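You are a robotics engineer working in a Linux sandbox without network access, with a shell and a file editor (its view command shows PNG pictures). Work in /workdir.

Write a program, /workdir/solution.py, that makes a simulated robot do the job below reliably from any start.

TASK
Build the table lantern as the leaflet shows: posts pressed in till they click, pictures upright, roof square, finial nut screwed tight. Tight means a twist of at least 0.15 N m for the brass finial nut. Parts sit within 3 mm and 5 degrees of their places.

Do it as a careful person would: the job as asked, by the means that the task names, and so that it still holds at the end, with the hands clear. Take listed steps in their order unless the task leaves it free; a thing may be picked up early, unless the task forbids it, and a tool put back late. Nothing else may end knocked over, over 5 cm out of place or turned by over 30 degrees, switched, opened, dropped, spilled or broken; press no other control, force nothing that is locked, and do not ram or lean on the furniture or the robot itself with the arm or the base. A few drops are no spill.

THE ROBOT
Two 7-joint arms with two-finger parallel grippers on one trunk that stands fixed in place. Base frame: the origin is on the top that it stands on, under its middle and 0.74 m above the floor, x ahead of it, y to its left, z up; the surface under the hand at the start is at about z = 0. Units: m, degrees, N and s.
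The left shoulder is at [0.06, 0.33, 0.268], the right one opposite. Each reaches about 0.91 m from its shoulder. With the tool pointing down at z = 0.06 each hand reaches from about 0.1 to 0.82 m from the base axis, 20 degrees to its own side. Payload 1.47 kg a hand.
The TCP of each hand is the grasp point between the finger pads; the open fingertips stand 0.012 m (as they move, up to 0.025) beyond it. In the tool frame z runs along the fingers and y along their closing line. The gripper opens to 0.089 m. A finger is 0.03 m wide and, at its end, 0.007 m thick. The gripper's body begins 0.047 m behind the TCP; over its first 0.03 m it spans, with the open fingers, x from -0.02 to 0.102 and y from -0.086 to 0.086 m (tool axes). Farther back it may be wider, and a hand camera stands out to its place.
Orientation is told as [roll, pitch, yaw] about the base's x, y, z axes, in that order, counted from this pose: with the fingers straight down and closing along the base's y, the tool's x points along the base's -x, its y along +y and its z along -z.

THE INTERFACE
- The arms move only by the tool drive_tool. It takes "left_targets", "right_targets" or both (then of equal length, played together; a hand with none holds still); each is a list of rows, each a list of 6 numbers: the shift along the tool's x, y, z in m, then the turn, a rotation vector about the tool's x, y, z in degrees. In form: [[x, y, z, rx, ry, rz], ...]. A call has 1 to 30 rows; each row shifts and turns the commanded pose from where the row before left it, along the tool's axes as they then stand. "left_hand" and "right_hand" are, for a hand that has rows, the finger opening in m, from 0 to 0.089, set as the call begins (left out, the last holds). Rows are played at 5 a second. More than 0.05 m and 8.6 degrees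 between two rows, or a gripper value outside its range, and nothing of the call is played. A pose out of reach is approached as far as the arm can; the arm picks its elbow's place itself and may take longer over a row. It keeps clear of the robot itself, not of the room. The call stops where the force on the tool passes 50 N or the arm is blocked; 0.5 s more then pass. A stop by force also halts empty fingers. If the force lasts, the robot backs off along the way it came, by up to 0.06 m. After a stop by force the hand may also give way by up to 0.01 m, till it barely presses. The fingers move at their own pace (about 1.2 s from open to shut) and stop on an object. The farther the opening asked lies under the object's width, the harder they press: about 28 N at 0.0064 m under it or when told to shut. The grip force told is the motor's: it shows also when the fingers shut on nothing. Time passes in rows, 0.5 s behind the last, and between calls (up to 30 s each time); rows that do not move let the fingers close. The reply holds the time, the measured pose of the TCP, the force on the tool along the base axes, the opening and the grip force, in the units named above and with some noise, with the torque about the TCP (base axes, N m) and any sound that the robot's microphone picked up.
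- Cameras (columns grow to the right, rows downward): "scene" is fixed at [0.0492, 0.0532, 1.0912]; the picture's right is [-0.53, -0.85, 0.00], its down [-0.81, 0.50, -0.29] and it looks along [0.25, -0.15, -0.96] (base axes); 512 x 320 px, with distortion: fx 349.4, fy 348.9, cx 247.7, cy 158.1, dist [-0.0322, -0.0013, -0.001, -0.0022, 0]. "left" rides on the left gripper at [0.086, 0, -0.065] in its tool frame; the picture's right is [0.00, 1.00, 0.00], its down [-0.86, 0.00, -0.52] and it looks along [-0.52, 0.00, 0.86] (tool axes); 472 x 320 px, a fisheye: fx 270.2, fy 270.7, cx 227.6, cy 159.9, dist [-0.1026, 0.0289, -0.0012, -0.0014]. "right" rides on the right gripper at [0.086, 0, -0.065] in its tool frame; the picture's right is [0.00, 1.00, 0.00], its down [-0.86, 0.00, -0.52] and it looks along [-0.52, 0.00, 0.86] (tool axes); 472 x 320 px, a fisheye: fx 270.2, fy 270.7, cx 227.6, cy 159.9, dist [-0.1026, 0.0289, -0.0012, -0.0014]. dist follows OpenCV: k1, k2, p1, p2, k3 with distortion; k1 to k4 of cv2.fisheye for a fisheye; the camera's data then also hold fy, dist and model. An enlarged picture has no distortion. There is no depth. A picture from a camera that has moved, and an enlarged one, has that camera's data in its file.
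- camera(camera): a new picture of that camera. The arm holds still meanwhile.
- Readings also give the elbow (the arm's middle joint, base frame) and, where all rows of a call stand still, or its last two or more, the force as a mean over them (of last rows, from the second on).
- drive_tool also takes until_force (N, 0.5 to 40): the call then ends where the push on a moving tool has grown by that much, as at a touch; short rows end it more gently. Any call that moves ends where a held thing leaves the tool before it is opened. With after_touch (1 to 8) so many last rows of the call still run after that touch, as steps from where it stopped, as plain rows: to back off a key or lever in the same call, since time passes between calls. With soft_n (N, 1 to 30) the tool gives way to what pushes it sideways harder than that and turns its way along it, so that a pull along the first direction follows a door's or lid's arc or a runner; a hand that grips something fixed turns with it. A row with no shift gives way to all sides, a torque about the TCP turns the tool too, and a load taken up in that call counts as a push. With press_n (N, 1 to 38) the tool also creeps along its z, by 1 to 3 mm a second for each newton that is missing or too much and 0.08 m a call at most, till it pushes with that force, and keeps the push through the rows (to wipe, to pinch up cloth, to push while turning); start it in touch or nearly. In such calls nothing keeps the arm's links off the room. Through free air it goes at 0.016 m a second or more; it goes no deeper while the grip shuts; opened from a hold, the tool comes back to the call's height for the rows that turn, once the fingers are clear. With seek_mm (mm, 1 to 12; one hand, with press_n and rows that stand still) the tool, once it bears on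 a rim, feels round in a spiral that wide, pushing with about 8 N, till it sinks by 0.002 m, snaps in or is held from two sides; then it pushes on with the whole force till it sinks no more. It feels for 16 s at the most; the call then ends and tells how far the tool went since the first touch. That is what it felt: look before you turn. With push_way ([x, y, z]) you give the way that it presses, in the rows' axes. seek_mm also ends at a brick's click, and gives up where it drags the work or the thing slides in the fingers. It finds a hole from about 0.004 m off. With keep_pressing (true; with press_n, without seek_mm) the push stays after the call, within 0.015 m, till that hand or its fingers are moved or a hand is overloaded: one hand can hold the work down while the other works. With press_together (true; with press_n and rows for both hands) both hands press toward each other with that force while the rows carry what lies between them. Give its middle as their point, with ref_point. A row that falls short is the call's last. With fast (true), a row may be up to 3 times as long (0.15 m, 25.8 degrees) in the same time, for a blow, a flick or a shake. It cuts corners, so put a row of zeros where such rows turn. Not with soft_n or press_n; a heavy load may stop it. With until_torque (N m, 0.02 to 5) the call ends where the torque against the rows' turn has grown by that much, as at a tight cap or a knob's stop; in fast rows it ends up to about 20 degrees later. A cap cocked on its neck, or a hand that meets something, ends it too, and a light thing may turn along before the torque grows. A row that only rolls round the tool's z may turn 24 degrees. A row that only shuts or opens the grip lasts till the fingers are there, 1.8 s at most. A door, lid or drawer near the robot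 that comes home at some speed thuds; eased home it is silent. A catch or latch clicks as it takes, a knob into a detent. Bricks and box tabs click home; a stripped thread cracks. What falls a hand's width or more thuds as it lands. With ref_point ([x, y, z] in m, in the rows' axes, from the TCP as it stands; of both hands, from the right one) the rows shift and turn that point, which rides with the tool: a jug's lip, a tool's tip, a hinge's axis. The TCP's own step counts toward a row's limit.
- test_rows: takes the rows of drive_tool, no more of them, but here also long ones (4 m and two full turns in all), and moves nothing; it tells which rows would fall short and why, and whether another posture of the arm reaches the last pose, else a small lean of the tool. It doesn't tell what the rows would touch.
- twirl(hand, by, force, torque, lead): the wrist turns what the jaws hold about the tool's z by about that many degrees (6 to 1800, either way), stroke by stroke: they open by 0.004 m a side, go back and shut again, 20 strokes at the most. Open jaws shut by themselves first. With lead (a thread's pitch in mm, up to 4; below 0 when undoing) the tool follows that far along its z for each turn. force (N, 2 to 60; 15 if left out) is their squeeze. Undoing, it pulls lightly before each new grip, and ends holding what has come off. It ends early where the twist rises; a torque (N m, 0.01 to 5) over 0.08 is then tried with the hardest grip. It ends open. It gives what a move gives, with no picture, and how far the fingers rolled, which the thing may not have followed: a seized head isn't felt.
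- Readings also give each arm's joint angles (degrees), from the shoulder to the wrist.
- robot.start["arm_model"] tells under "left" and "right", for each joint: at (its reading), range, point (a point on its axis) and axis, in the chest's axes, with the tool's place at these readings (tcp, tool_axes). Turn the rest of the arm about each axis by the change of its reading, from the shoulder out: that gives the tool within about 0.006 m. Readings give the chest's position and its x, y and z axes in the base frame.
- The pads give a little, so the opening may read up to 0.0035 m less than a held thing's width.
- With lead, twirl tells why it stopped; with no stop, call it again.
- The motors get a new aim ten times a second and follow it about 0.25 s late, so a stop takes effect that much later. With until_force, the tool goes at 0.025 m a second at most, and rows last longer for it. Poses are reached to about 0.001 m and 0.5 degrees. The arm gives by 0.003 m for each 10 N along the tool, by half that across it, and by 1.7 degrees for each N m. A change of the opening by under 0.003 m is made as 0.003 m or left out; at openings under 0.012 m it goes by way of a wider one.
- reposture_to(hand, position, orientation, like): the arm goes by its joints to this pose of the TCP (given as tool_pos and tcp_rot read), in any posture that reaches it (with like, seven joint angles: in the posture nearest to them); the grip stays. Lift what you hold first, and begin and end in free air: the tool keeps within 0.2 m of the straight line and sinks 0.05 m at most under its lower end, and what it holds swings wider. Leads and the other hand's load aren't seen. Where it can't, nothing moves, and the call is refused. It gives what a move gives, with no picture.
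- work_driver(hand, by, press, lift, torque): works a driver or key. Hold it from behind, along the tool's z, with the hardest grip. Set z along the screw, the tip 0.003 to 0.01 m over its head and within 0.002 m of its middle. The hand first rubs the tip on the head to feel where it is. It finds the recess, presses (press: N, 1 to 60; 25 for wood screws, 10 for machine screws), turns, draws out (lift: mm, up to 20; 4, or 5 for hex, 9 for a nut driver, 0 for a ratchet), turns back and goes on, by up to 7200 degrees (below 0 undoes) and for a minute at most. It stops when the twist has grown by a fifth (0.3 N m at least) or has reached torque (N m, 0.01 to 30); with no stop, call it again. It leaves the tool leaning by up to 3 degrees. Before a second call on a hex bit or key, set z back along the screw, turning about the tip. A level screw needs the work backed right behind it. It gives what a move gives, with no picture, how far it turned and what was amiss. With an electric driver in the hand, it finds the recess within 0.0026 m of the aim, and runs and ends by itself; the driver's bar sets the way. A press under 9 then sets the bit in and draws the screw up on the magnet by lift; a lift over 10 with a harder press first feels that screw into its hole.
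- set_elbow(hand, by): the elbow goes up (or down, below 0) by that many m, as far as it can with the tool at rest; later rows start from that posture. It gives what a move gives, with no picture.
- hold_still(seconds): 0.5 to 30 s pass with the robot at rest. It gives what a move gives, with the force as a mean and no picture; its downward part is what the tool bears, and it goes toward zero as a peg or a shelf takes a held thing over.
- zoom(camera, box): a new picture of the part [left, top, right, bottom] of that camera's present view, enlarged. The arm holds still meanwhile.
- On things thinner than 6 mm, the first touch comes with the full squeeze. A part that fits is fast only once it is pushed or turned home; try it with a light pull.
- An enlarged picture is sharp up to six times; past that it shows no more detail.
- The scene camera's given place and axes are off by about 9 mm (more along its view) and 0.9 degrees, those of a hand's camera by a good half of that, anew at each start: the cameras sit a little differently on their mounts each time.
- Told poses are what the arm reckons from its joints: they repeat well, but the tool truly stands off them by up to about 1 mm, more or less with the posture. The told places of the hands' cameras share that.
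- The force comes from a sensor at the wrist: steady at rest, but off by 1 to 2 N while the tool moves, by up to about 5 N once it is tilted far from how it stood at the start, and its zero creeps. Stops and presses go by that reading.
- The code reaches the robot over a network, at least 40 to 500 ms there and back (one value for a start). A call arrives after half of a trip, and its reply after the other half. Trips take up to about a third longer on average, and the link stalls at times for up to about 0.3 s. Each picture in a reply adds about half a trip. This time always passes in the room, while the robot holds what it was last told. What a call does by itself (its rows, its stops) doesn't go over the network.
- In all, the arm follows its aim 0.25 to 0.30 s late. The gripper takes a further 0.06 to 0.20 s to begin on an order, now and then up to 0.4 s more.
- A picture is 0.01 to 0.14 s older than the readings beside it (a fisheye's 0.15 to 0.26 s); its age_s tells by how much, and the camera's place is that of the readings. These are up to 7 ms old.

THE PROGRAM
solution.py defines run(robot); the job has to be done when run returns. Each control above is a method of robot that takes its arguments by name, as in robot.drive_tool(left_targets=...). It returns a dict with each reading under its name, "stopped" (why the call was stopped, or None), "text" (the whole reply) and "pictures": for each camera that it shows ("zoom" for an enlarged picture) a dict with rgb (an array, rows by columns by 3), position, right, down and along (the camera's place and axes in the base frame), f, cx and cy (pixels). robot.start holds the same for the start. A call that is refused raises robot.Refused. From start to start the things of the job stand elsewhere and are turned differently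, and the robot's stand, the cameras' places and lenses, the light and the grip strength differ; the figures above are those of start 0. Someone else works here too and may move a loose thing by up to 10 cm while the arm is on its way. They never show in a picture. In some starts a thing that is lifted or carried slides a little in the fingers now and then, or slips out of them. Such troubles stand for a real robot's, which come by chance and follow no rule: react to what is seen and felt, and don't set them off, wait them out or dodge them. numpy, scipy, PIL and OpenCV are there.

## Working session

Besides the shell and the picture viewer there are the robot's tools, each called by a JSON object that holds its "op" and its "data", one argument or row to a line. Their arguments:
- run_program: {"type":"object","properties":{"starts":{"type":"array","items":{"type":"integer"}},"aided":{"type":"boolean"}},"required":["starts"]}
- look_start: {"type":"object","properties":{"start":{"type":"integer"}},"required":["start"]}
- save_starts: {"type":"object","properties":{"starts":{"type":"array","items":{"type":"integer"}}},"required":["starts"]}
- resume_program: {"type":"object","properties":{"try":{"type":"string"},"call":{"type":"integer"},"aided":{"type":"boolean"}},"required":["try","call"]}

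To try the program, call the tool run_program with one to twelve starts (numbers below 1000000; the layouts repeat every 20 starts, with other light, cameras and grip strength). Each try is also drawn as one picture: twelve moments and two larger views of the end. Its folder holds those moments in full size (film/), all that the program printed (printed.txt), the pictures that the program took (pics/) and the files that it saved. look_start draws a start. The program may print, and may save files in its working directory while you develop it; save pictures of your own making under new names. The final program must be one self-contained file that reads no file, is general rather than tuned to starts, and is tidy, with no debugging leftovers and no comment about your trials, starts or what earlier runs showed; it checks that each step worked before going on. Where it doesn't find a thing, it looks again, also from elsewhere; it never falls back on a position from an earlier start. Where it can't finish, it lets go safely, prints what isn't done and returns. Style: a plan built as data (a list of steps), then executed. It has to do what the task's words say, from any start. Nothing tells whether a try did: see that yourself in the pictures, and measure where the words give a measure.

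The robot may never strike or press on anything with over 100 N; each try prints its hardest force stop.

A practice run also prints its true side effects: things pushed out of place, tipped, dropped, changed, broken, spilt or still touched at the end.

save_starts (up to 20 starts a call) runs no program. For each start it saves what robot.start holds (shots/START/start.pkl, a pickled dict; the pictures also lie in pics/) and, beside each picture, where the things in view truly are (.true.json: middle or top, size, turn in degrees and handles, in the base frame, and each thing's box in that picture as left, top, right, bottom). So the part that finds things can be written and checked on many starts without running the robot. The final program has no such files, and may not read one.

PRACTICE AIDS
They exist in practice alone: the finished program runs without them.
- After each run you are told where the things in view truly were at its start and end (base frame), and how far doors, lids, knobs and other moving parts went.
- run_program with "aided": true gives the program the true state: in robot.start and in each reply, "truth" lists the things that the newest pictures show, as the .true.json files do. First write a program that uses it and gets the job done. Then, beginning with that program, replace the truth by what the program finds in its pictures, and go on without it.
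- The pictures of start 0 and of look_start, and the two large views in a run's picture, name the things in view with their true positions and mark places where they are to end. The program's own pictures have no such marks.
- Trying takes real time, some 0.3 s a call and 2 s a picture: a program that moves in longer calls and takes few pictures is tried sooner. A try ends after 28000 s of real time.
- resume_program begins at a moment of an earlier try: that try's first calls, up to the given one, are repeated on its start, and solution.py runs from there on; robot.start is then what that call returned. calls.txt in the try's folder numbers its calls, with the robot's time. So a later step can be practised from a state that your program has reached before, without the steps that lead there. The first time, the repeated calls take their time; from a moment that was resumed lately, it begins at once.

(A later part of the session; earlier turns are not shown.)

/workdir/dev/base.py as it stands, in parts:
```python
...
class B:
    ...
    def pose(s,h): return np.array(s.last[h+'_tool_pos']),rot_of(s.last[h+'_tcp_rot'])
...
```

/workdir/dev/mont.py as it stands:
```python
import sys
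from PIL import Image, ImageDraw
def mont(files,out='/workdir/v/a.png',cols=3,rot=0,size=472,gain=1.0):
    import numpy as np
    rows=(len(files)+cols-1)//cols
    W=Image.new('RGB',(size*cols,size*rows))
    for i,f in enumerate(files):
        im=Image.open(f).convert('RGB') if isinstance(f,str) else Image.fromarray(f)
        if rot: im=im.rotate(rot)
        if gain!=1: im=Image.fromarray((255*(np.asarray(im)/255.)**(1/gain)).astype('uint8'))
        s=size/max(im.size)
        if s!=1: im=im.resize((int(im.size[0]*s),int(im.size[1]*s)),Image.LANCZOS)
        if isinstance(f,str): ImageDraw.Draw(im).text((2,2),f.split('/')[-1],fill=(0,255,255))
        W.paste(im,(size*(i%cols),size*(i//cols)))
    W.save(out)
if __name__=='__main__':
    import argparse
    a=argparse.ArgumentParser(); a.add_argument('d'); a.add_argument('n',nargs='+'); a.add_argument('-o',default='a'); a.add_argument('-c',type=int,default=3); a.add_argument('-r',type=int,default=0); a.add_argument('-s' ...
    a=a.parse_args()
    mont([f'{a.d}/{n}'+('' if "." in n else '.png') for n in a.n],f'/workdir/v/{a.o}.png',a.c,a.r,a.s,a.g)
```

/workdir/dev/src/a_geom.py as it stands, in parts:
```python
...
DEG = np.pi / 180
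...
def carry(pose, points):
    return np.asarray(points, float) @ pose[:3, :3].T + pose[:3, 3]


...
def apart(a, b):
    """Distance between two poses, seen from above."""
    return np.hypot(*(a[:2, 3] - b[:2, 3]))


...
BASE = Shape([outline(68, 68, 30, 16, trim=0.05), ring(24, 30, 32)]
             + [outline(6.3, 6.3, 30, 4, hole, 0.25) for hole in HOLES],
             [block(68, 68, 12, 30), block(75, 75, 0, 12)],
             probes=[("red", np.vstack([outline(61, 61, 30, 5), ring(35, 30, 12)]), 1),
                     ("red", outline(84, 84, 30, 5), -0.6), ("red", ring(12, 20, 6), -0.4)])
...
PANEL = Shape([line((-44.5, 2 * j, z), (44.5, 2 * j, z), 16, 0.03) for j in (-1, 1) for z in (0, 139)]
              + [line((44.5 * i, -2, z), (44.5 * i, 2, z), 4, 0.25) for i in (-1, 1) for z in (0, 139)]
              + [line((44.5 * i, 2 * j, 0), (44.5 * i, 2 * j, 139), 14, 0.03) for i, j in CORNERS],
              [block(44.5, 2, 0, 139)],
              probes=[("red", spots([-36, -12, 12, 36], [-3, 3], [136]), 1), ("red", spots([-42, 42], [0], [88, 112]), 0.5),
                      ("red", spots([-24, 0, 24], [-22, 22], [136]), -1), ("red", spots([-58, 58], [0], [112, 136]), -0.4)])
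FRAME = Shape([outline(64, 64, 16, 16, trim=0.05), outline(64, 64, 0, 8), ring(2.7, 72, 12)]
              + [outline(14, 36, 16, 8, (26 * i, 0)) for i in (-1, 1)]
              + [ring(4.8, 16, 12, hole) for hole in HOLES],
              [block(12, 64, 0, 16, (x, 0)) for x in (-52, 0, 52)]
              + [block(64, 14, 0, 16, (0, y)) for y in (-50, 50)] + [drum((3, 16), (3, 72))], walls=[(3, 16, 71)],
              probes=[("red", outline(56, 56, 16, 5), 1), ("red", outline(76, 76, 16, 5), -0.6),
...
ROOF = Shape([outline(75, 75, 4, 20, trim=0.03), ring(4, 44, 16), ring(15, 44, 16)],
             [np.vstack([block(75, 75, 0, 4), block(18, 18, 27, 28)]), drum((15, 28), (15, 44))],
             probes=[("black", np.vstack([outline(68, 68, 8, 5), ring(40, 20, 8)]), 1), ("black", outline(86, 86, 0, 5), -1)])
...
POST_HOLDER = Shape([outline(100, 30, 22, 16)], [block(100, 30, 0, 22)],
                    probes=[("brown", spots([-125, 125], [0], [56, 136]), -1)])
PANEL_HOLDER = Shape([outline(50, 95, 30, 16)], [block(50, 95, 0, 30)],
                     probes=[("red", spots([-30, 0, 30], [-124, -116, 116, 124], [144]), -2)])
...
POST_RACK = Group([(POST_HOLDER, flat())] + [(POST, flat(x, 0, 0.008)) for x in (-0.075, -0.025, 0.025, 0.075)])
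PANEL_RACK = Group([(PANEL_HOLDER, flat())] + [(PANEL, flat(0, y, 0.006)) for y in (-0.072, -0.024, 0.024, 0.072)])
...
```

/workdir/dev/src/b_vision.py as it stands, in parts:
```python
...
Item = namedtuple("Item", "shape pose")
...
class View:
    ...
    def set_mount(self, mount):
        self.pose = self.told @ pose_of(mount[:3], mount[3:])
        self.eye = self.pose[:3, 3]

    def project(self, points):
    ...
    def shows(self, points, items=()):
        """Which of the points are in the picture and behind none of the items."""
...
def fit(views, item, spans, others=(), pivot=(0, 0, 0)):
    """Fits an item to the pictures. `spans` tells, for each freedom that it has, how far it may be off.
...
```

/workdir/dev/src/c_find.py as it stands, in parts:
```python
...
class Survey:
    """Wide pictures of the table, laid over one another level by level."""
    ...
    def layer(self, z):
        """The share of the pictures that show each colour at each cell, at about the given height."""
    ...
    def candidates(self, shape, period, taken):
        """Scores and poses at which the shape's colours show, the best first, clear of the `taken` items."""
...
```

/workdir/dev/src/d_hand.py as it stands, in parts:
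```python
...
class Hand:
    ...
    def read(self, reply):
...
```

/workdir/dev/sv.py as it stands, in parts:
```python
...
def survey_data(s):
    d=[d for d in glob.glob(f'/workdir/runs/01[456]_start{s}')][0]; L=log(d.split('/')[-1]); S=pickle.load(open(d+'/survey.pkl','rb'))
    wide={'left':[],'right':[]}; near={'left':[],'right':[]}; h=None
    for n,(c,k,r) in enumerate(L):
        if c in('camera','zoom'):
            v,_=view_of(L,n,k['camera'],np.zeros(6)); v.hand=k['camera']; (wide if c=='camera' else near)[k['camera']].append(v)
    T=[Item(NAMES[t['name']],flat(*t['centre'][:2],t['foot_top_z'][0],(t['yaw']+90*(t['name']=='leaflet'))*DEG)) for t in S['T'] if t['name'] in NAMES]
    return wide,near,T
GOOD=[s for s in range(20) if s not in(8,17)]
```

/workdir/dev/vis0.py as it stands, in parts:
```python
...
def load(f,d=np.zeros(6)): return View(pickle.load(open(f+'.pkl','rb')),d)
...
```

```bash
cd /workdir; cat dev/src/e_job.py; cat dev/m2.py; cat dev/t9.py; cat dev/sv.py; cat dev/m6.py
```

```text
# ---------------------------------------------------------------- the job

# width: between the fingers; grip: height of the TCP on the part; gap: opening for the approach;
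# period: the turn after which the part is the same; grip_yaws: the turns at which it can be taken
Kind = namedtuple("Kind", "name shape width grip gap period grip_yaws")
ANY_YAW = np.arange(24) * 15 * DEG
KINDS = {kind.name: kind for kind in [
    Kind("socket", SOCKET, 0.046, 0.0405, 0.070, 15 * DEG, ANY_YAW),
    Kind("candle", CANDLE, 0.037, 0.060, 0.060, 15 * DEG, ANY_YAW),
    Kind("post", POST, 0.018, 0.134, 0.040, QUARTER, ANY_YAW[::6]),
    Kind("panel", PANEL, 0.004, 0.127, 0.024, np.pi, ANY_YAW[::12]),
    Kind("frame", FRAME, 0.006, 0.047, 0.030, QUARTER, ANY_YAW[::6]),
    Kind("roof", ROOF, 0.030, 0.054, 0.055, QUARTER, ANY_YAW[::6]),
    Kind("nut", NUT, 0.026, 0.028, 0.050, 15 * DEG, ANY_YAW),
]}

# seat: the part's place on the base; entry: how far above its seat it first meets the lantern
Step = namedtuple("Step", "name kind seat entry fasten")


class Job:
    """The two hands, and what is known of the table and of the lantern."""

    def __init__(self, robot):
        self.robot = robot
        self.hands = [Hand(robot, "left"), Hand(robot, "right")]
        self.loose = []                 # Items on the table
        self.base = None                # pose of the lantern's base
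        self.built = []                 # Items on the base, in its frame

    def lantern(self, levels=(-1, 1)):
        return Item(Group([Item(BASE, np.eye(4)), *self.built], levels), self.base)

    def things(self, but=None):
        return [item for item in self.loose if item is not but] + ([] if self.base is None else [self.lantern()])

    def obstacles(self, near, but=None):
        points = np.vstack([carry(pose, shape.skin) for shape, pose in self.things(but)] + [near[:3, 3] - [0, 0, 1]])
        return points[np.hypot(*(points[:, :2] - near[:2, 3]).T) < 0.15]

    def floor(self):
        """The height above which a hand may travel."""
        return max(0.183, 0 if self.base is None else self.lantern().shape.top) + 0.03

    # ------------------------------------------------------------ getting about

    def travel(self, hand, goal, opening=None):
        for other in self.hands:
            if other is not hand:
                self.park(other)
        if not hand.follow(hand.route(goal, self.floor()) + [goal] * 2, opening):
            raise Trouble(f"the {hand.name} hand did not get where it was sent")

    def park(self, hand):
        twist = np.clip(hand.polar(hand.aim)[3], 60 * DEG, 200 * DEG)
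        goal = hand.from_polar([0.33, hand.side * 50 * DEG, 0.33, twist, 0, 0, 0])
        if apart(hand.pose, goal) > 0.03:
            hand.follow(hand.route(goal, self.floor()))

    def calibrate(self, hand):
        """Finds how the hand's camera sits, from views of the base from several sides."""
        views, poses = [], []
        for twist, distance, pitch in [(50, 0.40, 0), (110, 0.3, 0), (170, 0.29, 20), (230, 0.29, 0)]:
            self.travel(hand, hand.eyeing(carry(self.base, (0, 0, 0.03)), distance, twist * DEG, pitch * DEG))
            view = hand.look(carry(self.base, BASE.points), 0.015)
            found = fit([view], self.lantern(), {0: 0.015, 1: 0.015, 2: 0.01, 5: 4 * DEG}, self.loose, (0, 0, 0.03))
            views.append(view)
            poses.append(found.pose)
        hand.mount, self.base, misfit = calibrate(views, poses)
        print("CAL", hand.name, np.round(hand.mount[:3] * 1e3, 2), np.round(hand.mount[3:] / DEG, 2), show(self.base), misfit)

    # ------------------------------------------------------------ taking a part

    def awkwardness(self, hand, tool, opening, obstacles):
        """The cost of a tool pose, from its nearness to things and from the turn of the wrist."""
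        twist = hand.polar(tool)[3]
        if not 25 * DEG < twist < 335 * DEG:
            return np.inf
        room = room_for(tool, opening, obstacles)
        return (abs(twist - hand.polar(hand.aim)[3]) + abs(twist - 150 * DEG)) * MM + max(0, 0.012 - room) * (1 if room else 3)

    def grasps(self, kind, item):
        """Hands and tool poses for taking the item, the best first."""
        obstacles, ranked = self.obstacles(item.pose, item), []
        for hand in self.hands:
            near, far = sorted(np.hypot(*(pose[:2, 3] - hand.shoulder)) for pose in (item.pose, self.base))
            stretch = 0.05 * far + max(0, far - 0.55) + max(0, 0.17 - near) + 0.01 * apart(hand.pose, self.base)
            for yaw in kind.grip_yaws:
                tool = item.pose @ flat(z=kind.grip, yaw=yaw) @ DOWN
                ranked.append((stretch + self.awkwardness(hand, tool, kind.gap, obstacles), hand, tool))
        return [entry for entry in sorted(ranked, key=lambda entry: entry[0]) if np.isfinite(entry[0])]

    def choose(self, kind):
        """The part to take next, with the hand and the tool pose for it."""
        options = [(*grasp, item) for item in self.loose if item.shape is kind.shape for grasp in self.grasps(kind, item)]
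        for _, hand, tool, item in sorted(options, key=lambda option: option[0])[:12]:
            for other in self.hands:
                if other is not hand:
                    self.park(other)
            if hand.reaches(hand.route(tool, self.floor())):
                return item, hand, tool
        raise Trouble(f"no {kind.name} is within reach")

    def take(self, kind):
        item, hand, tool = self.choose(kind)
        grasp = inverse(item.pose) @ tool
        clear = kind.shape.top - kind.grip + 0.035
        self.travel(hand, raised(tool, clear + 0.04), kind.gap)
        spans = {0: 0.012, 1: 0.012}
        spans.update({5: 6 * DEG} if kind.period > 45 * DEG else {})
        spans.update({3: 3 * DEG} if kind.shape is PANEL else {})
        view = hand.look(carry(item.pose, kind.shape.points), 0.015)
        found = fit([view], item, spans, self.things(item), (0, 0, min(kind.shape.top, kind.grip + 0.02)))
        if found.score < 0.4:
            raise Trouble(f"the {kind.name} is not where it was")
        tool = found.pose @ grasp
        hand.move(tool @ flat(z=-clear))
        if not hand.move(tool, until_force=6):
            raise Trouble(f"the fingers met something on the way to the {kind.name}")
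        hand.grip(0)
        if abs(hand.opening - kind.width + 1.5 * MM) > 3.5 * MM:
            raise Trouble(f"the fingers did not close on the {kind.name}")
        x, _, z = carry(inverse(hand.pose) @ found.pose, (0, 0, kind.grip))
        hand.load = Item(kind.shape, pose_of((x, 0, z)) @ inverse(grasp))
        print("    load offset", np.round(carry(inverse(hand.pose) @ found.pose, (0, 0, kind.grip)) * 1e3, 1))
        self.loose = [other for other in self.loose if other is not item]
        hand.move(hand.aim @ flat(z=-0.03), 0.008)
        return hand

    # ------------------------------------------------------------ putting it in

    def choose_seat(self, hand, step):
        """Of the part's equal turns on its seat, the one that suits the hand best."""
        obstacles = self.obstacles(self.base @ step.seat)
        seats = [step.seat @ flat(yaw=yaw) for yaw in np.arange(0, 359 * DEG, step.kind.period)]
        return min(seats, key=lambda seat: self.awkwardness(
            hand, raised(self.base @ seat @ inverse(hand.load.pose), -0.008), step.kind.gap, obstacles))

    def check_load(self, hand, kind):
        """Measures how the part sits in the fingers."""
        if hand.opening < kind.width - 3.8 * MM:
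            raise Trouble(f"the {kind.name} slipped out of the fingers")
        view = hand.look(carry(hand.held().pose, kind.shape.points), 0.012)
        grasp = inverse(hand.load.pose)
        yaw = yaw_of(grasp @ DOWN)
        body = Group([Item(kind.shape, flat(yaw=-yaw))])
        spans = {0: 0.4 * MM if kind.shape in (PANEL, NUT) else 2 * MM, 1: 1.5 * MM, 2: 0.015}
        spans.update({4: 2 * DEG} if kind.shape in (POST, PANEL) else {})
        spans.update({5: 3 * DEG} if kind.shape in (FRAME, ROOF) else {})
        start = hand.held().pose @ flat(z=-0.008, yaw=yaw)
        found = fit([view], Item(body, start), spans, (), (0, 0, kind.grip))
        seen = inverse(hand.pose) @ found.pose @ flat(yaw=-yaw)
        print("    in hand: foot moved", np.round((seen[:3, 3] - hand.load.pose[:3, 3]) * 1e3, 1), np.round(turn_of(seen @ grasp) / DEG, 1))
        if found.score > 0.4:
            seen[1, 3] = hand.load.pose[1, 3]
            if lean_of(grasp @ seen) < 2 * DEG and 4 in spans:
                seen[:3, :3] = hand.load.pose[:3, :3]
            hand.load = Item(kind.shape, seen)

    def check_lantern(self, hand, level):
        """Measures where the lantern stands, by its edges at about the given height."""
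        lantern = self.lantern((min(level, 0.185) - 0.02, level + 0.02))
        corners = carry(self.base, block(0.068, 0.068, min(level, 0.185), level))
        view = hand.look(corners, 0.005)
        others = self.loose + ([hand.held()] if hand.load else [])
        found = fit([view], lantern, {0: 5 * MM, 1: 5 * MM, 5: 2 * DEG}, others, (0, 0, level))
        if found.score < 0.4:
            raise Trouble("the lantern is not where it was")
        self.base = found.pose

    def put(self, hand, step):
        kind, seat = step.kind, self.choose_seat(hand, step)
        level = step.seat[2, 3] + step.entry
        hover = raised(self.base @ seat @ inverse(hand.load.pose), step.entry + 0.035)
        self.travel(hand, hover @ flat(x=-LOOK_BACK.get(kind.name, 0)))
        self.check_load(hand, kind)
        self.check_lantern(hand, level)
        goal = self.base @ seat @ inverse(hand.load.pose)
        if kind.name in LOOK_BACK:
            hand.move(raised(goal, step.entry + 0.03))
        hand.move(raised(goal, step.entry + 0.006), 0.01)
        for tap, shift in enumerate(TAPS):
            if tap:
                hand.follow([raised(hand.aim, 3 * MM), shifted(goal, (*shift, hand.aim[2, 3] - goal[2, 3] + 3 * MM))])
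            self.report(hand, seat, "above")
            for force in (4, 9):
                hand.sink(self.gap(hand, seat) + 8 * MM, force, 0.005 if step.entry > 0.05 else 0.004)
                self.report(hand, seat, "touch")
                if self.gap(hand, seat) < 4 * MM or kind.shape is NUT:
                    return seat
                if tap and self.gap(hand, seat) > step.entry - 1 * MM:
                    break
        raise Trouble(f"the {step.name} does not go in")

    def gap(self, hand, seat):
        """How far the held part is above its seat."""
        return hand.held().pose[2, 3] - seat[2, 3]

    def report(self, hand, seat, what):
        print("   ", what, show(inverse(self.base @ seat) @ hand.held().pose))

    def let_go(self, hand, step, seat):
        hand.grip(step.kind.gap)
        hand.load = None
        self.built.append(Item(step.kind.shape, seat))
        hand.move(raised(hand.aim, step.kind.shape.top - step.kind.grip + 0.08), 0.025, rest=2)
        item = Item(step.kind.shape, self.base @ seat)
        view = hand.look(carry(item.pose, item.shape.points), 0.01)
        others = [Item(BASE, self.base)] + [Item(shape, self.base @ pose) for shape, pose in self.built[:-1]]
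        spans = {0: 4 * MM, 1: 4 * MM, 2: 4 * MM}
        spans.update({5: 5 * DEG} if step.kind.period > 45 * DEG else {})
        fit([view], item, spans, others, (0, 0, item.shape.top))


LOOK_BACK = {"frame": 0.05, "roof": 0.08}


TAPS = np.vstack([(0, 0), ring(1.0 * MM, 0, 5)[[0, 2, 4, 1, 3], :2], ring(2.2 * MM, 0, 9)[:, :2]])


def place(job, hand, step, seat):
    pass


def click(job, hand, step, seat):
    for force in (19, 25, 33):
        hand.sink(0.04, force, 0.002)
        job.report(hand, seat, "pressed")
        if "snap" in hand.text or "click" in hand.text:
            return
    raise Trouble(f"the {step.name} does not click")


PLAN = [
    Step("socket", KINDS["socket"], flat(z=0.014), 0.016, place),
    Step("candle", KINDS["candle"], flat(z=0.018), 0.030, place),
    *[Step(f"post {k + 1}", KINDS["post"], flat(0.05 * i, 0.05 * j, 0.016), 0.014, click)
      for k, (i, j) in enumerate(CORNERS)],
    *[Step(f"panel {k + 1}", KINDS["panel"], flat(yaw=k * QUARTER) @ flat(0, 0.05, 0.030), 0.153, place)
      for k in range(4)],
    Step("top frame", KINDS["frame"], flat(z=0.170), 0.013, place),
    Step("roof", KINDS["roof"], flat(z=0.186), 0.056, place),
    Step("finial nut", KINDS["nut"], flat(z=0.230), 0.012, place),
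]


def run(robot):
    job=Job(robot); T=truth_items(0)
    job.base=next(i.pose for i in T if i.shape is BASE); job.loose=[i for i in T if i.shape is not BASE]
    for h in job.hands[::-1]: job.calibrate(h)
    save_job(job,'cal')
    for k,step in enumerate(PLAN[:-1]):
        print('STEP',step.name)
        h=job.take(step.kind); seat=job.put(h,step); step.fasten(job,h,step,seat); job.let_go(h,step,seat)
        save_job(job,f's{k}')
exec(open('/workdir/dev/sv.py').read())
import time
M=pickle.load(open('/workdir/dev/mounts.pkl','rb'))
USE=dict(left=[0,1,3],right=[0,1,3]) if len(sys.argv)<3 else eval(sys.argv[2])
for s in GOOD[int(sys.argv[1])::2]:
    wide,near,T=survey_data(s); t=time.time()
    V=[wide[h][k] for h in wide for k in USE[h]]
    for v in V: v.set_mount(M[s,v.hand])
    S=Survey(V); taken=[i for i in T if i.shape in(BASE,)]; out=[]
    for tag,sh,per,ts in [('L',LEAFLET,2*np.pi,LEAFLET),('Pa',PANEL_RACK,np.pi,PANEL_HOLDER),('Po',POST_RACK,np.pi,POST_HOLDER),('F',FRAME,np.pi,FRAME),('R',ROOF,QUARTER,ROOF),('C',CANDLE,0,CANDLE),('S',SOCKET,0,SOCKET),('N',NUT,0,NUT)]:
        it=next((i for i in T if i.shape is ts),None); good=[];bad=[]
        if it is None: continue
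        for sc,p in itertools.islice(S.candidates(sh,per,taken),3):
            f=fit(V,Item(sh,p),{0:.008,1:.008,**({5:.014/sh.radius} if per else {})},taken)
            d=apart(f.pose,it.pose)
            (good if d<(.025 if sh is LEAFLET else .008) else bad).append((sc+f.score,sc,f.score,d,abs(wrap(yaw_of(f.pose)-yaw_of(it.pose),per or 1e-9))/DEG))
        g=max(good+[(0,0,0,0,0)]); b=max(bad+[(0,0,0)])
        out.append(f"{tag} {g[1]*100:.0f}+{g[2]*100:.0f}/{b[1]*100:.0f}+{b[2]*100:.0f} {g[3]*1e3:.0f}"+(f",{g[4]:.0f}" if per else ''))
        taken+=[Item(sh,it.pose)]
    print(s,' | '.join(out),round(time.time()-t),flush=True)
exec(open('/workdir/dev/off.py').read())
NAMES={'lantern base':BASE,'brass candle socket':SOCKET,'battery candle':CANDLE,'lantern post':POST,'painted panel':PANEL,'lantern top frame':FRAME,'lantern roof':ROOF,'brass finial nut':NUT,'post holder':POST_HOLDER,'panel holder':PANEL_HOLDER,'leaflet':LEAFLET}
def survey_data(s):
    d=[d for d in glob.glob(f'/workdir/runs/01[456]_start{s}')][0]; L=log(d.split('/')[-1]); S=pickle.load(open(d+'/survey.pkl','rb'))
    wide={'left':[],'right':[]}; near={'left':[],'right':[]}; h=None
    for n,(c,k,r) in enumerate(L):
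        if c in('camera','zoom'):
            v,_=view_of(L,n,k['camera'],np.zeros(6)); v.hand=k['camera']; (wide if c=='camera' else near)[k['camera']].append(v)
    T=[Item(NAMES[t['name']],flat(*t['centre'][:2],t['foot_top_z'][0],(t['yaw']+90*(t['name']=='leaflet'))*DEG)) for t in S['T'] if t['name'] in NAMES]
    return wide,near,T
GOOD=[s for s in range(20) if s not in(8,17)]
STATIONS = {"left": [(0.33, 0.0, 50), (0.27, 0.22, 100), (0.40, 0.18, 175), (0.36, -0.05, 215)],
            "right": [(0.34, -0.18, 50), (0.30, -0.42, 95), (0.48, -0.50, 150), (0.38, -0.25, 200)]}
def run(robot):
    job=Job(robot); T={}; V=[]
    for h in job.hands[::-1]:
        for x,y,tw in STATIONS[h.name]:
            try: job.travel(h,h.eyeing(np.array([x,y,0]),0.5,tw*DEG,20*DEG))
            except Trouble as e: print('TROUBLE',e)
            v=h.look(); V.append((h.name,robot.n))
            for t in robot.last_truth: T[t['name'],tuple(t['centre'])]=t
    b=next(t for t in T.values() if t['name']=='lantern base')
    job.base=flat(*b['centre'][:2],0,b['yaw']*DEG)
    for h in job.hands:
        try: job.calibrate(h)
        except Trouble as e: print('TROUBLE',e)
    _pk.dump(dict(V=V,T=list(T.values()),mount={h.name:h.mount for h in job.hands}),open('survey.pkl','wb'))
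```

```bash
cd /workdir; cat dev/off.py dev/pr.py dev/m7.py dev/lay.py dev/truth.py; ls runs | head -60; ls v | head -50
```

```text
"""offline helpers: load the current source and logs"""
import glob,pickle,sys,json,os
sys.path.insert(0,'/workdir/dev')
exec(''.join(open(p).read() for p in sorted(glob.glob('/workdir/dev/src/[a-y]_*.py'))))
from mont import mont
def overlay(view, item, others=(), col=(0, 255, 0), im=None, k=1.5):
    if im is None: im = cv2.resize((255 * (view.rgb / 255.) ** 0.7).astype('uint8'), None, fx=k, fy=k, interpolation=cv2.INTER_CUBIC)
    e = view.visible_edges(item, others)
    for u in view.project(carry(item.pose, e[:, :3])):
        cv2.circle(im, tuple(int(round((c * k + (k-1)/2) * 16)) for c in u), 18, col, -1, cv2.LINE_AA, 4)
    return im
def show(p): return f"[{p[0,3]*1e3:.1f} {p[1,3]*1e3:.1f} {p[2,3]*1e3:.1f} | {np.round(turn_of(flat(yaw=-yaw_of(p))@p)[:2]/DEG,2)} yaw {yaw_of(p)/DEG:.2f}]"
def log(run):
    f=open(f'/workdir/runs/{run}/log.pkl','rb'); out=[]
    while True:
        try: r=pickle.load(f)
        except EOFError: return out
        if not isinstance(r[2],tuple): out.append(r)
class Fake:
    def __init__(s,start): s.start=start
def view_of(L,n,name,mount):
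    h=Hand(Fake(L[0][2]),name); h.mount=np.array(mount)
    k=n-1
    while name+'_tool_pos' not in L[k][2] or L[k][0] in('zoom','camera'): k-=1
    h.read(L[k][2]); p=list(L[n][2]['pictures'].values())[0]
    return View(p,h.pose@h.camera,h.mount,[Item(finger_shape(h.opening),h.pose)]),h
import sys,re
run=sys.argv[1]; a=sys.argv[2] if len(sys.argv)>2 else None; b=sys.argv[3] if len(sys.argv)>3 else None
import glob
t=open((glob.glob(f'/workdir/runs/{run}/dev.txt')+glob.glob(f'/workdir/runs/{run}*/dev.txt')+glob.glob(f'/workdir/runs/{run}*/printed.txt'))[0]).read()
if a and a!='-': t=t[t.index(a):]
if b and b!='-': t=t[:t.index(b,1)]
brief='-b' in sys.argv
for l in t.split('\n'):
    if brief and l.startswith('  #') and not re.search('press|seek|stopped|sound|click|thud|test|twirl',l): continue
    l=re.sub(r' T=\[[^]]*\]','',l) if brief else l
    print(l.strip().replace('stopped in ','').replace(' (left hand)','').replace(' (right hand)','')[:300])
def run(robot):
    job=Job(robot); h=job.hands[1]
    job.park(job.hands[0]); job.park(h)
    job.travel(h,h.from_polar([.33,0,.33,180*DEG,0,0,0]),0.024)
    def test(goal,h=h):
        path=h.route(goal,.213); path=path[::-1][::max(1,len(path)//14)][::-1]
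        t=robot._r.test_rows(**{h.name+'_targets':h.rows_along(path)})['text']
        print('   ',show(goal@DOWN),len(path),t.replace('\n',' / ')[:400])
        return 'ok' if 'fall short' not in t else '--'
    for r,b,tw0 in [(.14,2,91),(.145,7,98),(.149,31,113),(.162,16,90)]:
        for tw in (tw0,tw0+180):
            print(r,b,tw,[(l,test(h.from_polar([r,b*DEG,.127,tw*DEG,0,l*DEG,0]))) for l in (-30,-15,0,15,30)])
    for r,b in [(.148,-85),(.166,-68),(.16,-20),(.171,-54)]:
        for tw in (135,180,225):
            print(r,b,tw,[(l,test(h.from_polar([r,b*DEG,.05,tw*DEG,0,l*DEG,0]))) for l in (-10,-15,-20,-25)])
    job.park(h); h=job.hands[0]
    job.travel(h,h.from_polar([.4,-50*DEG,.33,180*DEG,0,0,0]),0.024)
    for x,y in [(.2,-.326),(.188,-.253)]:
        for yaw in (-90,90):
            print('left',x,y,yaw,[(l,test(flat(x,y,.127,yaw*DEG)@pose_of(turn=(0,l*DEG,0))@DOWN,h)) for l in (-30,-15,0,15,30)])
import json,glob,numpy as np
def things(s):
    out={}
    for f in glob.glob(f'/workdir/shots/{s}/pics/*.true.json'):
        for t in json.load(open(f))['things']: out[(t['name'],tuple(t['centre']))]=t
    return list(out.values())
if __name__=='__main__':
  for s in range(20):
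    T=things(s); L=np.array([.06,.33]); R=np.array([.06,-.33])
    def d(n,S): 
        v=[np.hypot(*(np.array(t['centre'][:2])-S)) for t in T if t['name']==n]
        return f"{min(v):.2f}-{max(v):.2f}" if len(v)>1 else f"{v[0]:.2f}" if v else '  - '
    b=[t for t in T if t['name']=='lantern base']
    print(s,'base',b[0]['centre'][:2] if b else None,'L',d('lantern base',L),'R',d('lantern base',R),'| post L',d('lantern post',L),'R',d('lantern post',R),'| pan R',d('painted panel',R),'| fr',d('lantern top frame',R),'roof',d('lantern roof',R),'| so',d('brass candle socket',L),d('brass candle socket',R),'ca',d('battery candle',L),d('battery candle',R),'nut',d('brass finial nut',L),d('brass finial nut',R))
NAMES={'lantern base':BASE,'brass candle socket':SOCKET,'battery candle':CANDLE,'lantern post':POST,'painted panel':PANEL,'lantern top frame':FRAME,'lantern roof':ROOF,'brass finial nut':NUT,'post holder':POST_HOLDER,'panel holder':PANEL_HOLDER,'leaflet':LEAFLET}
import json,glob
def truth_items(start=0):
    out={}
    for f in glob.glob(f'/workdir/shots/{start%20}/pics/*.true.json'):
      for t in json.load(open(f))['things']:
        out[t['name'],tuple(t['centre'])]=Item(NAMES[t['name']],flat(*t['centre'][:2],t['foot_top_z'][0],(t['yaw']+90*(t['name']=='leaflet'))*DEG))
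    return list(out.values())
002_start1
003_start0
004_start0
005_start0
006_start0
007_start0
008_start0
009_start0
010_start0
011_start0
012_start0
013_start0
014_start1
014_start2
014_start3
014_start4
015_start10
015_start11
015_start12
015_start13
015_start14
015_start15
015_start16
015_start5
015_start6
015_start7
015_start8
015_start9
016_start0
016_start17
016_start18
016_start19
017_start8
018_start19
a.png
b.png
c.png
d.png
scenes0.png
scenes1.png
scenes2.png
scenes3.png
```

View /workdir/start0/pics/000_scene.png

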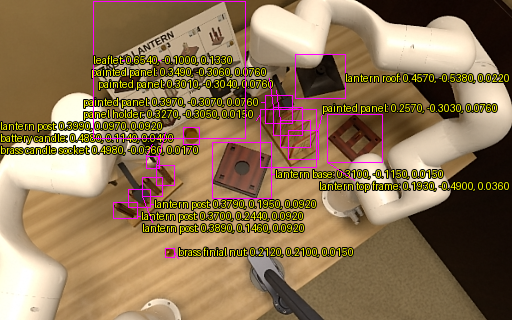

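```bash
cd /workdir; python3 dev/lay.py; cat dev/mont.py; cat > dev/t11.py <<'E'
exec(open('/workdir/dev/sv.py').read())
M=pickle.load(open('/workdir/dev/mounts.pkl','rb'))
ims=[]
for s in GOOD:
    wide,near,T=survey_data(s)
    it=next(i for i in T if i.shape is PANEL_HOLDER)
    best=None
    for v in wide['left']+wide['right']:
        v.set_mount(M[s,v.hand]); pts=carry(it.pose,PANEL_RACK.points)
        if v.shows(pts).mean()<.9: continue
        d=v.eye-carry(it.pose,(0,0,.08)); sc=abs(d@it.pose[:3,1])/np.linalg.norm(d)**2
        if best is None or sc>best[0]: best=(sc,v)
    v=best[1]; px=v.project(carry(it.pose,PANEL_RACK.points)); c=(px.min(0)+px.max(0))/2; h=np.ptp(px,axis=0).max()/2
    d=v.project(carry(it.pose,[(0,0,.14),(0,0,0)])); a=np.degrees(np.arctan2(*(d[1]-d[0])))
    R=cv2.getRotationMatrix2D(tuple(c),-a,130/h); R[:,2]+=130-c
    ims.append(cv2.warpAffine((255*(v.rgb/255.)**.7).astype('uint8'),R,(260,260),flags=cv2.INTER_CUBIC))
ims+= [np.zeros_like(ims[0])]*(18-len(ims))
cv2.imwrite('v/a.png',np.vstack([np.hstack(ims[i*6:i*6+6]) for i in range(3)])[...,::-1])
E
OMP_NUM_THREADS=1 python3 dev/t11.py
```

```text
0 base [0.31, -0.115] L 0.51 R 0.33 | post L 0.32-0.41 R 0.55-0.65 | pan R 0.20-0.34 | fr 0.21 roof 0.45 | so 0.57 0.53 ca 0.48 0.62 nut 0.19 0.56
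1 base [0.414, -0.15] L 0.60 R 0.40 | post L 0.37-0.42 R 0.49-0.62 | pan R 0.18-0.32 | fr 0.36 roof 0.52 | so 0.58 0.21 ca 0.54 0.57 nut 0.42 0.26
2 base [0.343, -0.06] L 0.48 R 0.39 | post L 0.37-0.48 R 0.63-0.69 | pan R 0.18-0.31 | fr 0.22 roof 0.52 | so 0.16 0.51 ca 0.65 0.41 nut 0.37 0.80
3 base [0.284, -0.016] L 0.41 R 0.39 | post L 0.44-0.46 R 0.61-0.74 | pan R 0.21-0.33 | fr 0.26 roof 0.55 | so 0.34 0.62 ca 0.24 0.71 nut 0.21 0.46
4 base [0.221, -0.143] L 0.50 R 0.25 | post L 0.30-0.41 R 0.53-0.62 | pan R 0.22-0.36 | fr 0.30 roof 0.57 | so 0.48 0.48 ca 0.21 0.50 nut 0.56 0.51
5 base [0.257, -0.114] L 0.49 R 0.29 | post L 0.28-0.43 R 0.47-0.53 | pan R 0.30-0.44 | fr 0.18 roof 0.43 | so 0.53 0.51 ca 0.29 0.70 nut 0.41 0.67
6 base [0.271, -0.053] L 0.44 R 0.35 | post L 0.38-0.44 R 0.56-0.68 | pan R 0.15-0.28 | fr 0.29 roof 0.50 | so 0.46 0.74 ca 0.34 0.48 nut 0.26 0.59
7 base [0.19, -0.06] L 0.41 R 0.30 | post L 0.31-0.36 R 0.50-0.64 | pan R 0.15-0.28 | fr 0.23 roof 0.40 | so 0.12 0.57 ca 0.25 0.55 nut 0.50 0.49
8 base [0.324, -0.195] L 0.59 R 0.30 | post L 0.38-0.44 R 0.42-0.56 | pan R 0.20-0.34 | fr 0.15 roof 0.46 | so 0.39 0.28 ca 0.35 0.36 nut 0.45 0.23
9 base [0.256, -0.13] L 0.50 R 0.28 | post L 0.41-0.50 R 0.51-0.61 | pan R 0.23-0.37 | fr 0.23 roof 0.55 | so 0.35 0.67 ca 0.57 0.41 nut 0.33 0.42
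10 base [0.301, -0.116] L 0.51 R 0.32 | post L 0.44-0.53 R 0.46-0.56 | pan R 0.16-0.29 | fr 0.22 roof 0.46 | so 0.68 0.42 ca 0.60 0.44 nut 0.38 0.42
11 base [0.386, -0.054] L 0.50 R 0.43 | post L 0.35-0.42 R 0.57-0.68 | pan R 0.26-0.36 | fr 0.17 roof 0.60 | so 0.27 0.57 ca 0.29 0.47 nut 0.21 0.49
12 base [0.273, -0.189] L 0.56 R 0.26 | post L 0.46-0.56 R 0.47-0.57 | pan R 0.21-0.33 | fr 0.24 roof 0.44 | so 0.35 0.32 ca 0.32 0.54 nut 0.42 0.36
13 base [0.226, -0.057] L 0.42 R 0.32 | post L 0.36-0.43 R 0.48-0.61 | pan R 0.17-0.31 | fr 0.23 roof 0.51 | so 0.24 0.67 ca 0.54 0.45 nut 0.30 0.43
14 base [0.452, -0.005] L 0.52 R 0.51 | post L 0.27-0.33 R 0.53-0.67 | pan R 0.28-0.38 | fr 0.16 roof 0.53 | so 0.43 0.36 ca 0.44 0.67 nut 0.24 0.74
15 base [0.256, -0.096] L 0.47 R 0.31 | post L 0.38-0.40 R 0.49-0.64 | pan R 0.16-0.30 | fr 0.22 roof 0.48 | so 0.31 0.42 ca 0.66 0.41 nut 0.18 0.56
16 base [0.333, -0.142] L 0.55 R 0.33 | post L 0.29-0.41 R 0.55-0.63 | pan R 0.28-0.42 | fr 0.28 roof 0.50 | so 0.56 0.50 ca 0.48 0.71 nut 0.52 0.56
17 base [0.242, -0.244] L 0.60 R 0.20 | post L 0.47-0.57 R 0.49-0.57 | pan R 0.23-0.36 | fr 0.17 roof 0.48 | so 0.47 0.34 ca 0.38 0.40 nut 0.61 0.38
18 base [0.321, -0.126] L 0.53 R 0.33 | post L 0.33-0.43 R 0.54-0.64 | pan R 0.22-0.36 | fr 0.23 roof 0.52 | so 0.47 0.72 ca 0.36 0.37 nut 0.31 0.49
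19 base [0.361, -0.116] L 0.54 R 0.37 | post L 0.38-0.44 R 0.54-0.67 | pan R 0.14-0.28 | fr 0.25 roof 0.46 | so 0.39 0.30 ca 0.29 0.54 nut 0.36 0.50
import sys
from PIL import Image, ImageDraw
def mont(files,out='/workdir/v/a.png',cols=3,rot=0,size=472,gain=1.0):
    import numpy as np
    rows=(len(files)+cols-1)//cols
    W=Image.new('RGB',(size*cols,size*rows))
    for i,f in enumerate(files):
        im=Image.open(f).convert('RGB') if isinstance(f,str) else Image.fromarray(f)
        if rot: im=im.rotate(rot)
        if gain!=1: im=Image.fromarray((255*(np.asarray(im)/255.)**(1/gain)).astype('uint8'))
        s=size/max(im.size)
        if s!=1: im=im.resize((int(im.size[0]*s),int(im.size[1]*s)),Image.LANCZOS)
        if isinstance(f,str): ImageDraw.Draw(im).text((2,2),f.split('/')[-1],fill=(0,255,255))
        W.paste(im,(size*(i%cols),size*(i//cols)))
    W.save(out)
if __name__=='__main__':
    import argparse
    a=argparse.ArgumentParser(); a.add_argument('d'); a.add_argument('n',nargs='+'); a.add_argument('-o',default='a'); a.add_argument('-c',type=int,default=3); a.add_argument('-r',type=int,default=0); a.add_argument('-s',type=int,default=472); a.add_argument('-g',type=float,default=1)
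    a=a.parse_args()
    mont([f'{a.d}/{n}'+('' if "." in n else '.png') for n in a.n],f'/workdir/v/{a.o}.png',a.c,a.r,a.s,a.g)
```

View /workdir/v/a.png

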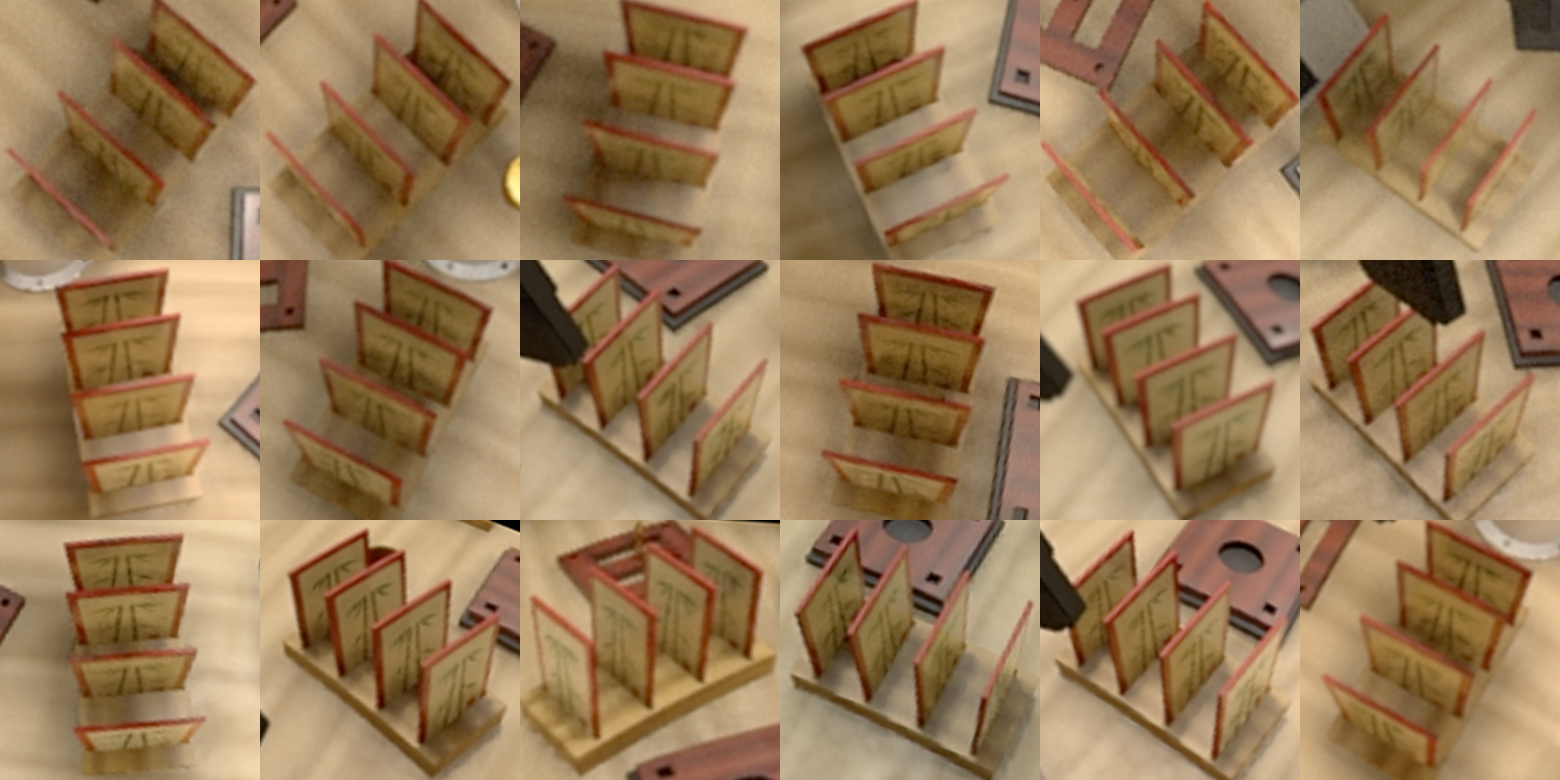

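```bash
cd /workdir; cat dev/t8.py; echo ------; cat dev/t10.py; echo -----; cat dev/m5.py; echo; ls runs/013_start0; python3 dev/pr.py 013_start0 | tail -20
```

```text
exec(open('/workdir/dev/sv.py').read())
import time
M=pickle.load(open('/workdir/dev/mounts.pkl','rb'))
USE=dict(left=[0,1,2,3],right=[0,1,2,3])
for s in GOOD:
    wide,near,T=survey_data(s); t=time.time()
    V=[wide[h][k] for h in wide for k in USE[h]]
    def line_(S,shape,per,ts,taken,tag):
        it=next((i for i in T if i.shape is ts),None); c=list(itertools.islice(S.candidates(shape,per,taken),2))+[(0,flat())]*2
        if it is None: return f'{tag} ? {c[0][0]:.2f}'
        return f"{tag} {c[0][0]:.2f}/{c[1][0]:.2f} {apart(c[0][1],it.pose)*1e3:.0f}"+(f",{wrap(yaw_of(c[0][1])-yaw_of(it.pose),per)/DEG:.0f}" if per>1 else '')
    out=[line_(Survey(V),BASE,QUARTER,BASE,[],'B0')]
    for v in V: v.set_mount(M[s,v.hand])
    S=Survey(V); taken=[i for i in T if i.shape is BASE]
    for tag,sh,per,ts in [('L',LEAFLET,2*np.pi,LEAFLET),('Pa',PANEL_RACK,np.pi,PANEL_HOLDER),('Po',POST_RACK,np.pi,POST_HOLDER),('F',FRAME,np.pi,FRAME),('R',ROOF,QUARTER,ROOF),('S',SOCKET,0,SOCKET),('C',CANDLE,0,CANDLE),('N',NUT,0,NUT)]:
        out.append(line_(S,sh,per,ts,taken,tag)); taken+=[i for i in T if i.shape is ts]
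    print(s,' | '.join(out),round(time.time()-t,1),flush=True)
------
exec(open('/workdir/dev/sv.py').read())
M=pickle.load(open('/workdir/dev/mounts.pkl','rb'))
rows=[]
for s,sh in [(14,SOCKET),(11,SOCKET),(15,SOCKET),(14,NUT),(2,NUT),(4,CANDLE)]:
    wide,near,T=survey_data(s); it=next(i for i in T if i.shape is sh); r=[]
    for v in [v for h in wide for v in wide[h]]:
        v.set_mount(M[s,v.hand]); u=v.project(carry(it.pose,(0,0,.02)))
        r.append(cv2.resize(cv2.getRectSubPix(v.rgb,(60,60),tuple(map(float,u))),(150,150),interpolation=cv2.INTER_CUBIC)*v.shows(carry(it.pose,[(0,0,.02)]))[0])
    rows.append(np.hstack(r))
cv2.imwrite('v/a.png',np.vstack(rows)[...,::-1])
-----
def run(robot):
    job,more=load_job(robot,'/workdir/runs/012_start0/states/nut.pkl',0)
    h=job.hands[0]; seat=more['seat']; robot.n=326
    def see():
        it=Item(NUT,flat(.311,-.115,0.232)); v=h.look(carry(it.pose,NUT.points),0.015); fit([v],it,{0:.003,1:.003,2:.008},pivot=(0,0,.02))
    for k in range(2):
        r=robot.twirl(hand=h.name,by=900,force=15,torque=0.25,lead=1.0); h.read(r); print({k:v for k,v in r.items() if not k.startswith(('left','right','chest','text'))}); see()
    h.aim=h.pose; h.readings=1
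    h.move(raised(h.aim,0.06),rest=2); job.park(h); print(robot.hold_still(seconds=0.5)['left_joint angles'])

calls.txt
film
film.png
fits
log.pkl
pics
printed.txt
solution.py
#327 708s twirl l0 by=900 force=15 torque=0.25 lead=1.0 p=[311.1,-113.7,258.7] r=[0.1,-0.4,76.2] F=[0.0,0.2,0.3] T=[-0.03,0.0,0.0] o=40.2 g=0.1 fingers rolled: 258.0 / strokes: 4 / stopped: the twist at the wrist rose to the torque asked for
{'stopped': 'the twist at the wrist rose to the torque asked for', 'clock': 708.0, 'fingers rolled': 258.0, 'strokes': 4, 'pictures': {}}
fit 328 NUT [311.6 -114.3 230.0 | [0. 0.] yaw 0.0] d=[ 0.6  0.7 -2. ] [0. 0. 0.] score 0.72 n 68
#329 722s twirl l0 by=900 force=15 torque=0.25 lead=1.0 p=[311.5,-113.8,258.5] r=[0.0,-0.4,70.2] F=[0.1,-0.1,-0.2] T=[0.01,0.01,0.01] o=39.4 g=0.1 fingers rolled: 1.0 / strokes: 2 / stopped: the twist at the wrist rose to the torque asked for
{'stopped': 'the twist at the wrist rose to the torque asked for', 'clock': 721.6, 'fingers rolled': 1.0, 'strokes': 2, 'pictures': {}}
fit 330 NUT [312.3 -113.5 229.3 | [0. 0.] yaw 0.0] d=[ 1.3  1.5 -2.7] [0. 0. 0.] score 0.78 n 68
#331 724s drive l5  p=[311.2,-113.7,318.4] r=[0.0,-0.4,70.2] F=[0.1,-0.1,-0.2] T=[0.0,0.02,0.01] o=39.4 g=0.0
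#332 730s drive l26  p=[273.7,582.4,329.3] r=[0.1,0.1,-179.6] F=[0.3,-0.1,0.0] T=[0.02,0.05,0.01] o=39.4 g=0.1
#333 731s hold_ l0 seconds=0.5 p=[273.9,582.3,329.4] r=[0.1,0.1,-179.6] F=[0.2,-0.2,0.1] T=[0.02,0.04,0.01] o=39.4 g=0.0
[35.8, -62.6, -47.5, 123.0, -42.4, 104.5, -3.5]
cpu 1
```

```bash
cd /workdir; cat > dev/t12.py <<'E'
exec(open('/workdir/dev/sv.py').read())
import time
M=pickle.load(open('/workdir/dev/mounts.pkl','rb'))
USE=dict(left=[0,1,3],right=[0,1,3])
def col(S,shape,pose):
    t=0
    for colour,points,weight in shape.probes:
        for p in carry(pose,points):
            i,j=np.clip(((p[:2]-GRID[0,0])/CELL).round().astype(int),0,np.array(GRID.shape[:2])-1)
            t+=S.layer(p[2])[colour][i,j]*weight/len(points)
    return t
for s in GOOD[int(sys.argv[1])::2]:
    wide,near,T=survey_data(s); t=time.time()
    V=[wide[h][k] for h in wide for k in USE[h]]
    for v in V: v.set_mount(M[s,v.hand])
    S=Survey(V); taken=[i for i in T if i.shape in(BASE,FRAME,ROOF)]; out=[]
    for tag,sh,per,ts in [('Pa',PANEL_RACK,np.pi,PANEL_HOLDER),('Po',POST_RACK,np.pi,POST_HOLDER)]:
        it=next((i for i in T if i.shape is ts),None); good=[];bad=[]
        for sc,p in itertools.islice(S.candidates(sh,per,taken),3):
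            f=fit(V,Item(sh,p),{0:.008,1:.008,5:.014/sh.radius},taken)
            members=[Item(a,f.pose@b) for a,b in sh.items]; r=[]
            for m in members:
                g=fit(V,m,{1:.002,3:2.5*DEG} if m.shape is PANEL else {0:.002,1:.002},taken+[o for o in members if o is not m])
                r.append((col(S,m.shape,g.pose),g.score))
            d=apart(f.pose,it.pose)
            (good if d<.008 else bad).append((sc+f.score,r))
        fm=lambda x:f"{x[0]:.2f} "+' '.join(f'{a*100:.0f}+{b*100:.0f}' for a,b in x[1])
        print(s,tag,fm(max(good)),' // ',fm(max(bad)),flush=True)
        taken+=[Item(sh,it.pose)]
E
export OMP_NUM_THREADS=1; python3 dev/t12.py 0 > /tmp/a.txt & python3 dev/t12.py 1 > /tmp/b.txt; wait; cat /tmp/a.txt /tmp/b.txt | sort -k2,2 -k1,1n
```

```text
0 Pa 1.21 -13+90 100+77 96+84 85+83 69+75  //  0.99 -17+72 -0+25 95+80 97+84 67+81
1 Pa 1.22 -0+93 79+88 101+83 62+84 50+83  //  1.04 -33+49 -0+31 60+90 100+81 62+80
2 Pa 1.21 -0+87 79+86 70+84 75+83 76+82  //  1.11 -1+67 -0+31 71+88 79+78 80+84
3 Pa 1.23 0+87 62+87 60+83 92+87 87+76  //  1.08 -8+52 0+33 62+87 60+83 90+85
4 Pa 1.22 -0+90 85+90 52+90 54+89 78+84  //  1.00 -23+71 -1+21 85+91 52+90 54+92
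5 Pa 1.32 -4+90 96+85 81+88 91+84 86+81  //  1.31 -6+76 2+30 97+87 80+90 81+85
6 Pa 1.36 0+85 78+80 89+88 72+88 75+82  //  1.18 -42+50 0+22 86+87 72+92 74+89
7 Pa 1.22 -0+89 109+91 99+85 87+85 85+84  //  1.12 -14+56 -1+33 100+92 99+82 87+87
9 Pa 1.27 -12+91 91+81 93+93 103+89 69+85  //  1.06 -16+74 0+26 88+86 93+91 103+89
10 Pa 1.18 -0+87 99+91 81+82 92+82 98+80  //  1.11 -36+57 0+24 99+93 71+84 92+80
11 Pa 1.35 0+88 110+84 79+82 96+88 94+72  //  1.18 -29+63 -0+25 110+87 86+82 96+87
12 Pa 1.19 -56+88 78+93 84+87 86+89 92+84  //  1.11 -6+59 0+20 78+85 86+88 88+87
13 Pa 1.28 0+80 72+86 76+80 88+83 65+80  //  1.16 -2+67 0+26 72+86 69+81 67+86
14 Pa 1.34 -0+80 109+80 89+84 63+82 102+73  //  1.19 -12+61 -1+15 103+78 76+84 64+84
15 Pa 1.34 0+85 79+79 90+86 84+88 73+82  //  1.12 -12+52 0+29 81+78 90+87 71+89
16 Pa 1.29 -12+92 106+89 100+86 102+89 81+87  //  1.18 -32+74 -0+27 99+90 102+88 84+88
18 Pa 1.22 -5+90 69+88 69+88 91+90 45+84  //  1.03 -12+77 -1+27 69+90 97+89 91+90
19 Pa 1.21 0+91 94+89 77+81 81+86 84+81  //  1.07 -53+60 -0+23 90+87 68+80 85+88
0 Po 1.24 -13+82 68+65 61+74 54+78 63+73  //  0.95 -49+48 59+74 56+78 63+74 16+23
1 Po 1.32 -23+87 56+84 63+85 68+77 66+83  //  1.01 -45+54 -5+36 56+83 63+83 68+80
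2 Po 1.36 -0+89 77+78 68+70 70+77 74+72  //  0.97 -51+49 -1+24 79+79 70+72 72+79
3 Po 1.35 -17+96 61+86 55+89 56+88 56+84  //  1.04 -50+61 55+87 56+88 57+84 27+29
4 Po 1.31 -17+94 64+80 59+81 52+81 60+84  //  0.96 -46+52 59+82 52+81 60+85 20+18
5 Po 1.27 -5+84 61+77 55+76 59+82 60+75  //  1.00 -44+50 -1+31 61+78 55+78 60+82
6 Po 1.32 -20+90 68+78 59+82 60+87 61+82  //  0.97 -49+45 6+33 69+78 60+83 55+87
7 Po 1.29 -17+88 64+84 55+83 58+82 66+79  //  0.97 -47+53 55+82 58+82 66+79 18+19
9 Po 1.33 -9+92 71+82 60+79 58+75 70+79  //  1.01 -45+42 -4+26 69+81 60+78 58+74
10 Po 1.32 -5+89 64+89 61+82 62+73 69+75  //  1.02 -53+56 -4+43 63+88 61+81 62+73
11 Po 1.28 -13+91 64+74 60+76 59+78 68+74  //  0.94 -49+47 60+73 59+79 67+74 14+14
12 Po 1.36 -5+95 66+87 60+85 62+82 69+79  //  1.01 -48+45 -0+33 66+83 60+85 62+81
13 Po 1.27 -21+85 61+79 59+76 64+78 66+80  //  0.98 -47+45 -1+42 62+79 58+79 64+78
14 Po 1.26 -31+89 72+86 43+86 48+84 61+79  //  1.01 -51+54 5+44 72+86 43+86 48+84
15 Po 1.36 -9+90 63+77 67+81 61+84 64+81  //  1.02 -50+46 -5+24 63+76 67+81 61+83
16 Po 1.33 -7+95 66+86 54+82 49+85 66+85  //  0.99 -48+51 54+82 52+85 66+85 -15+18
18 Po 1.34 -9+96 70+86 59+77 55+84 64+82  //  0.98 -49+45 -6+24 69+86 57+77 55+85
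19 Po 1.30 -28+93 71+76 59+78 58+85 65+84  //  0.95 -53+49 11+33 71+75 60+79 58+85
```

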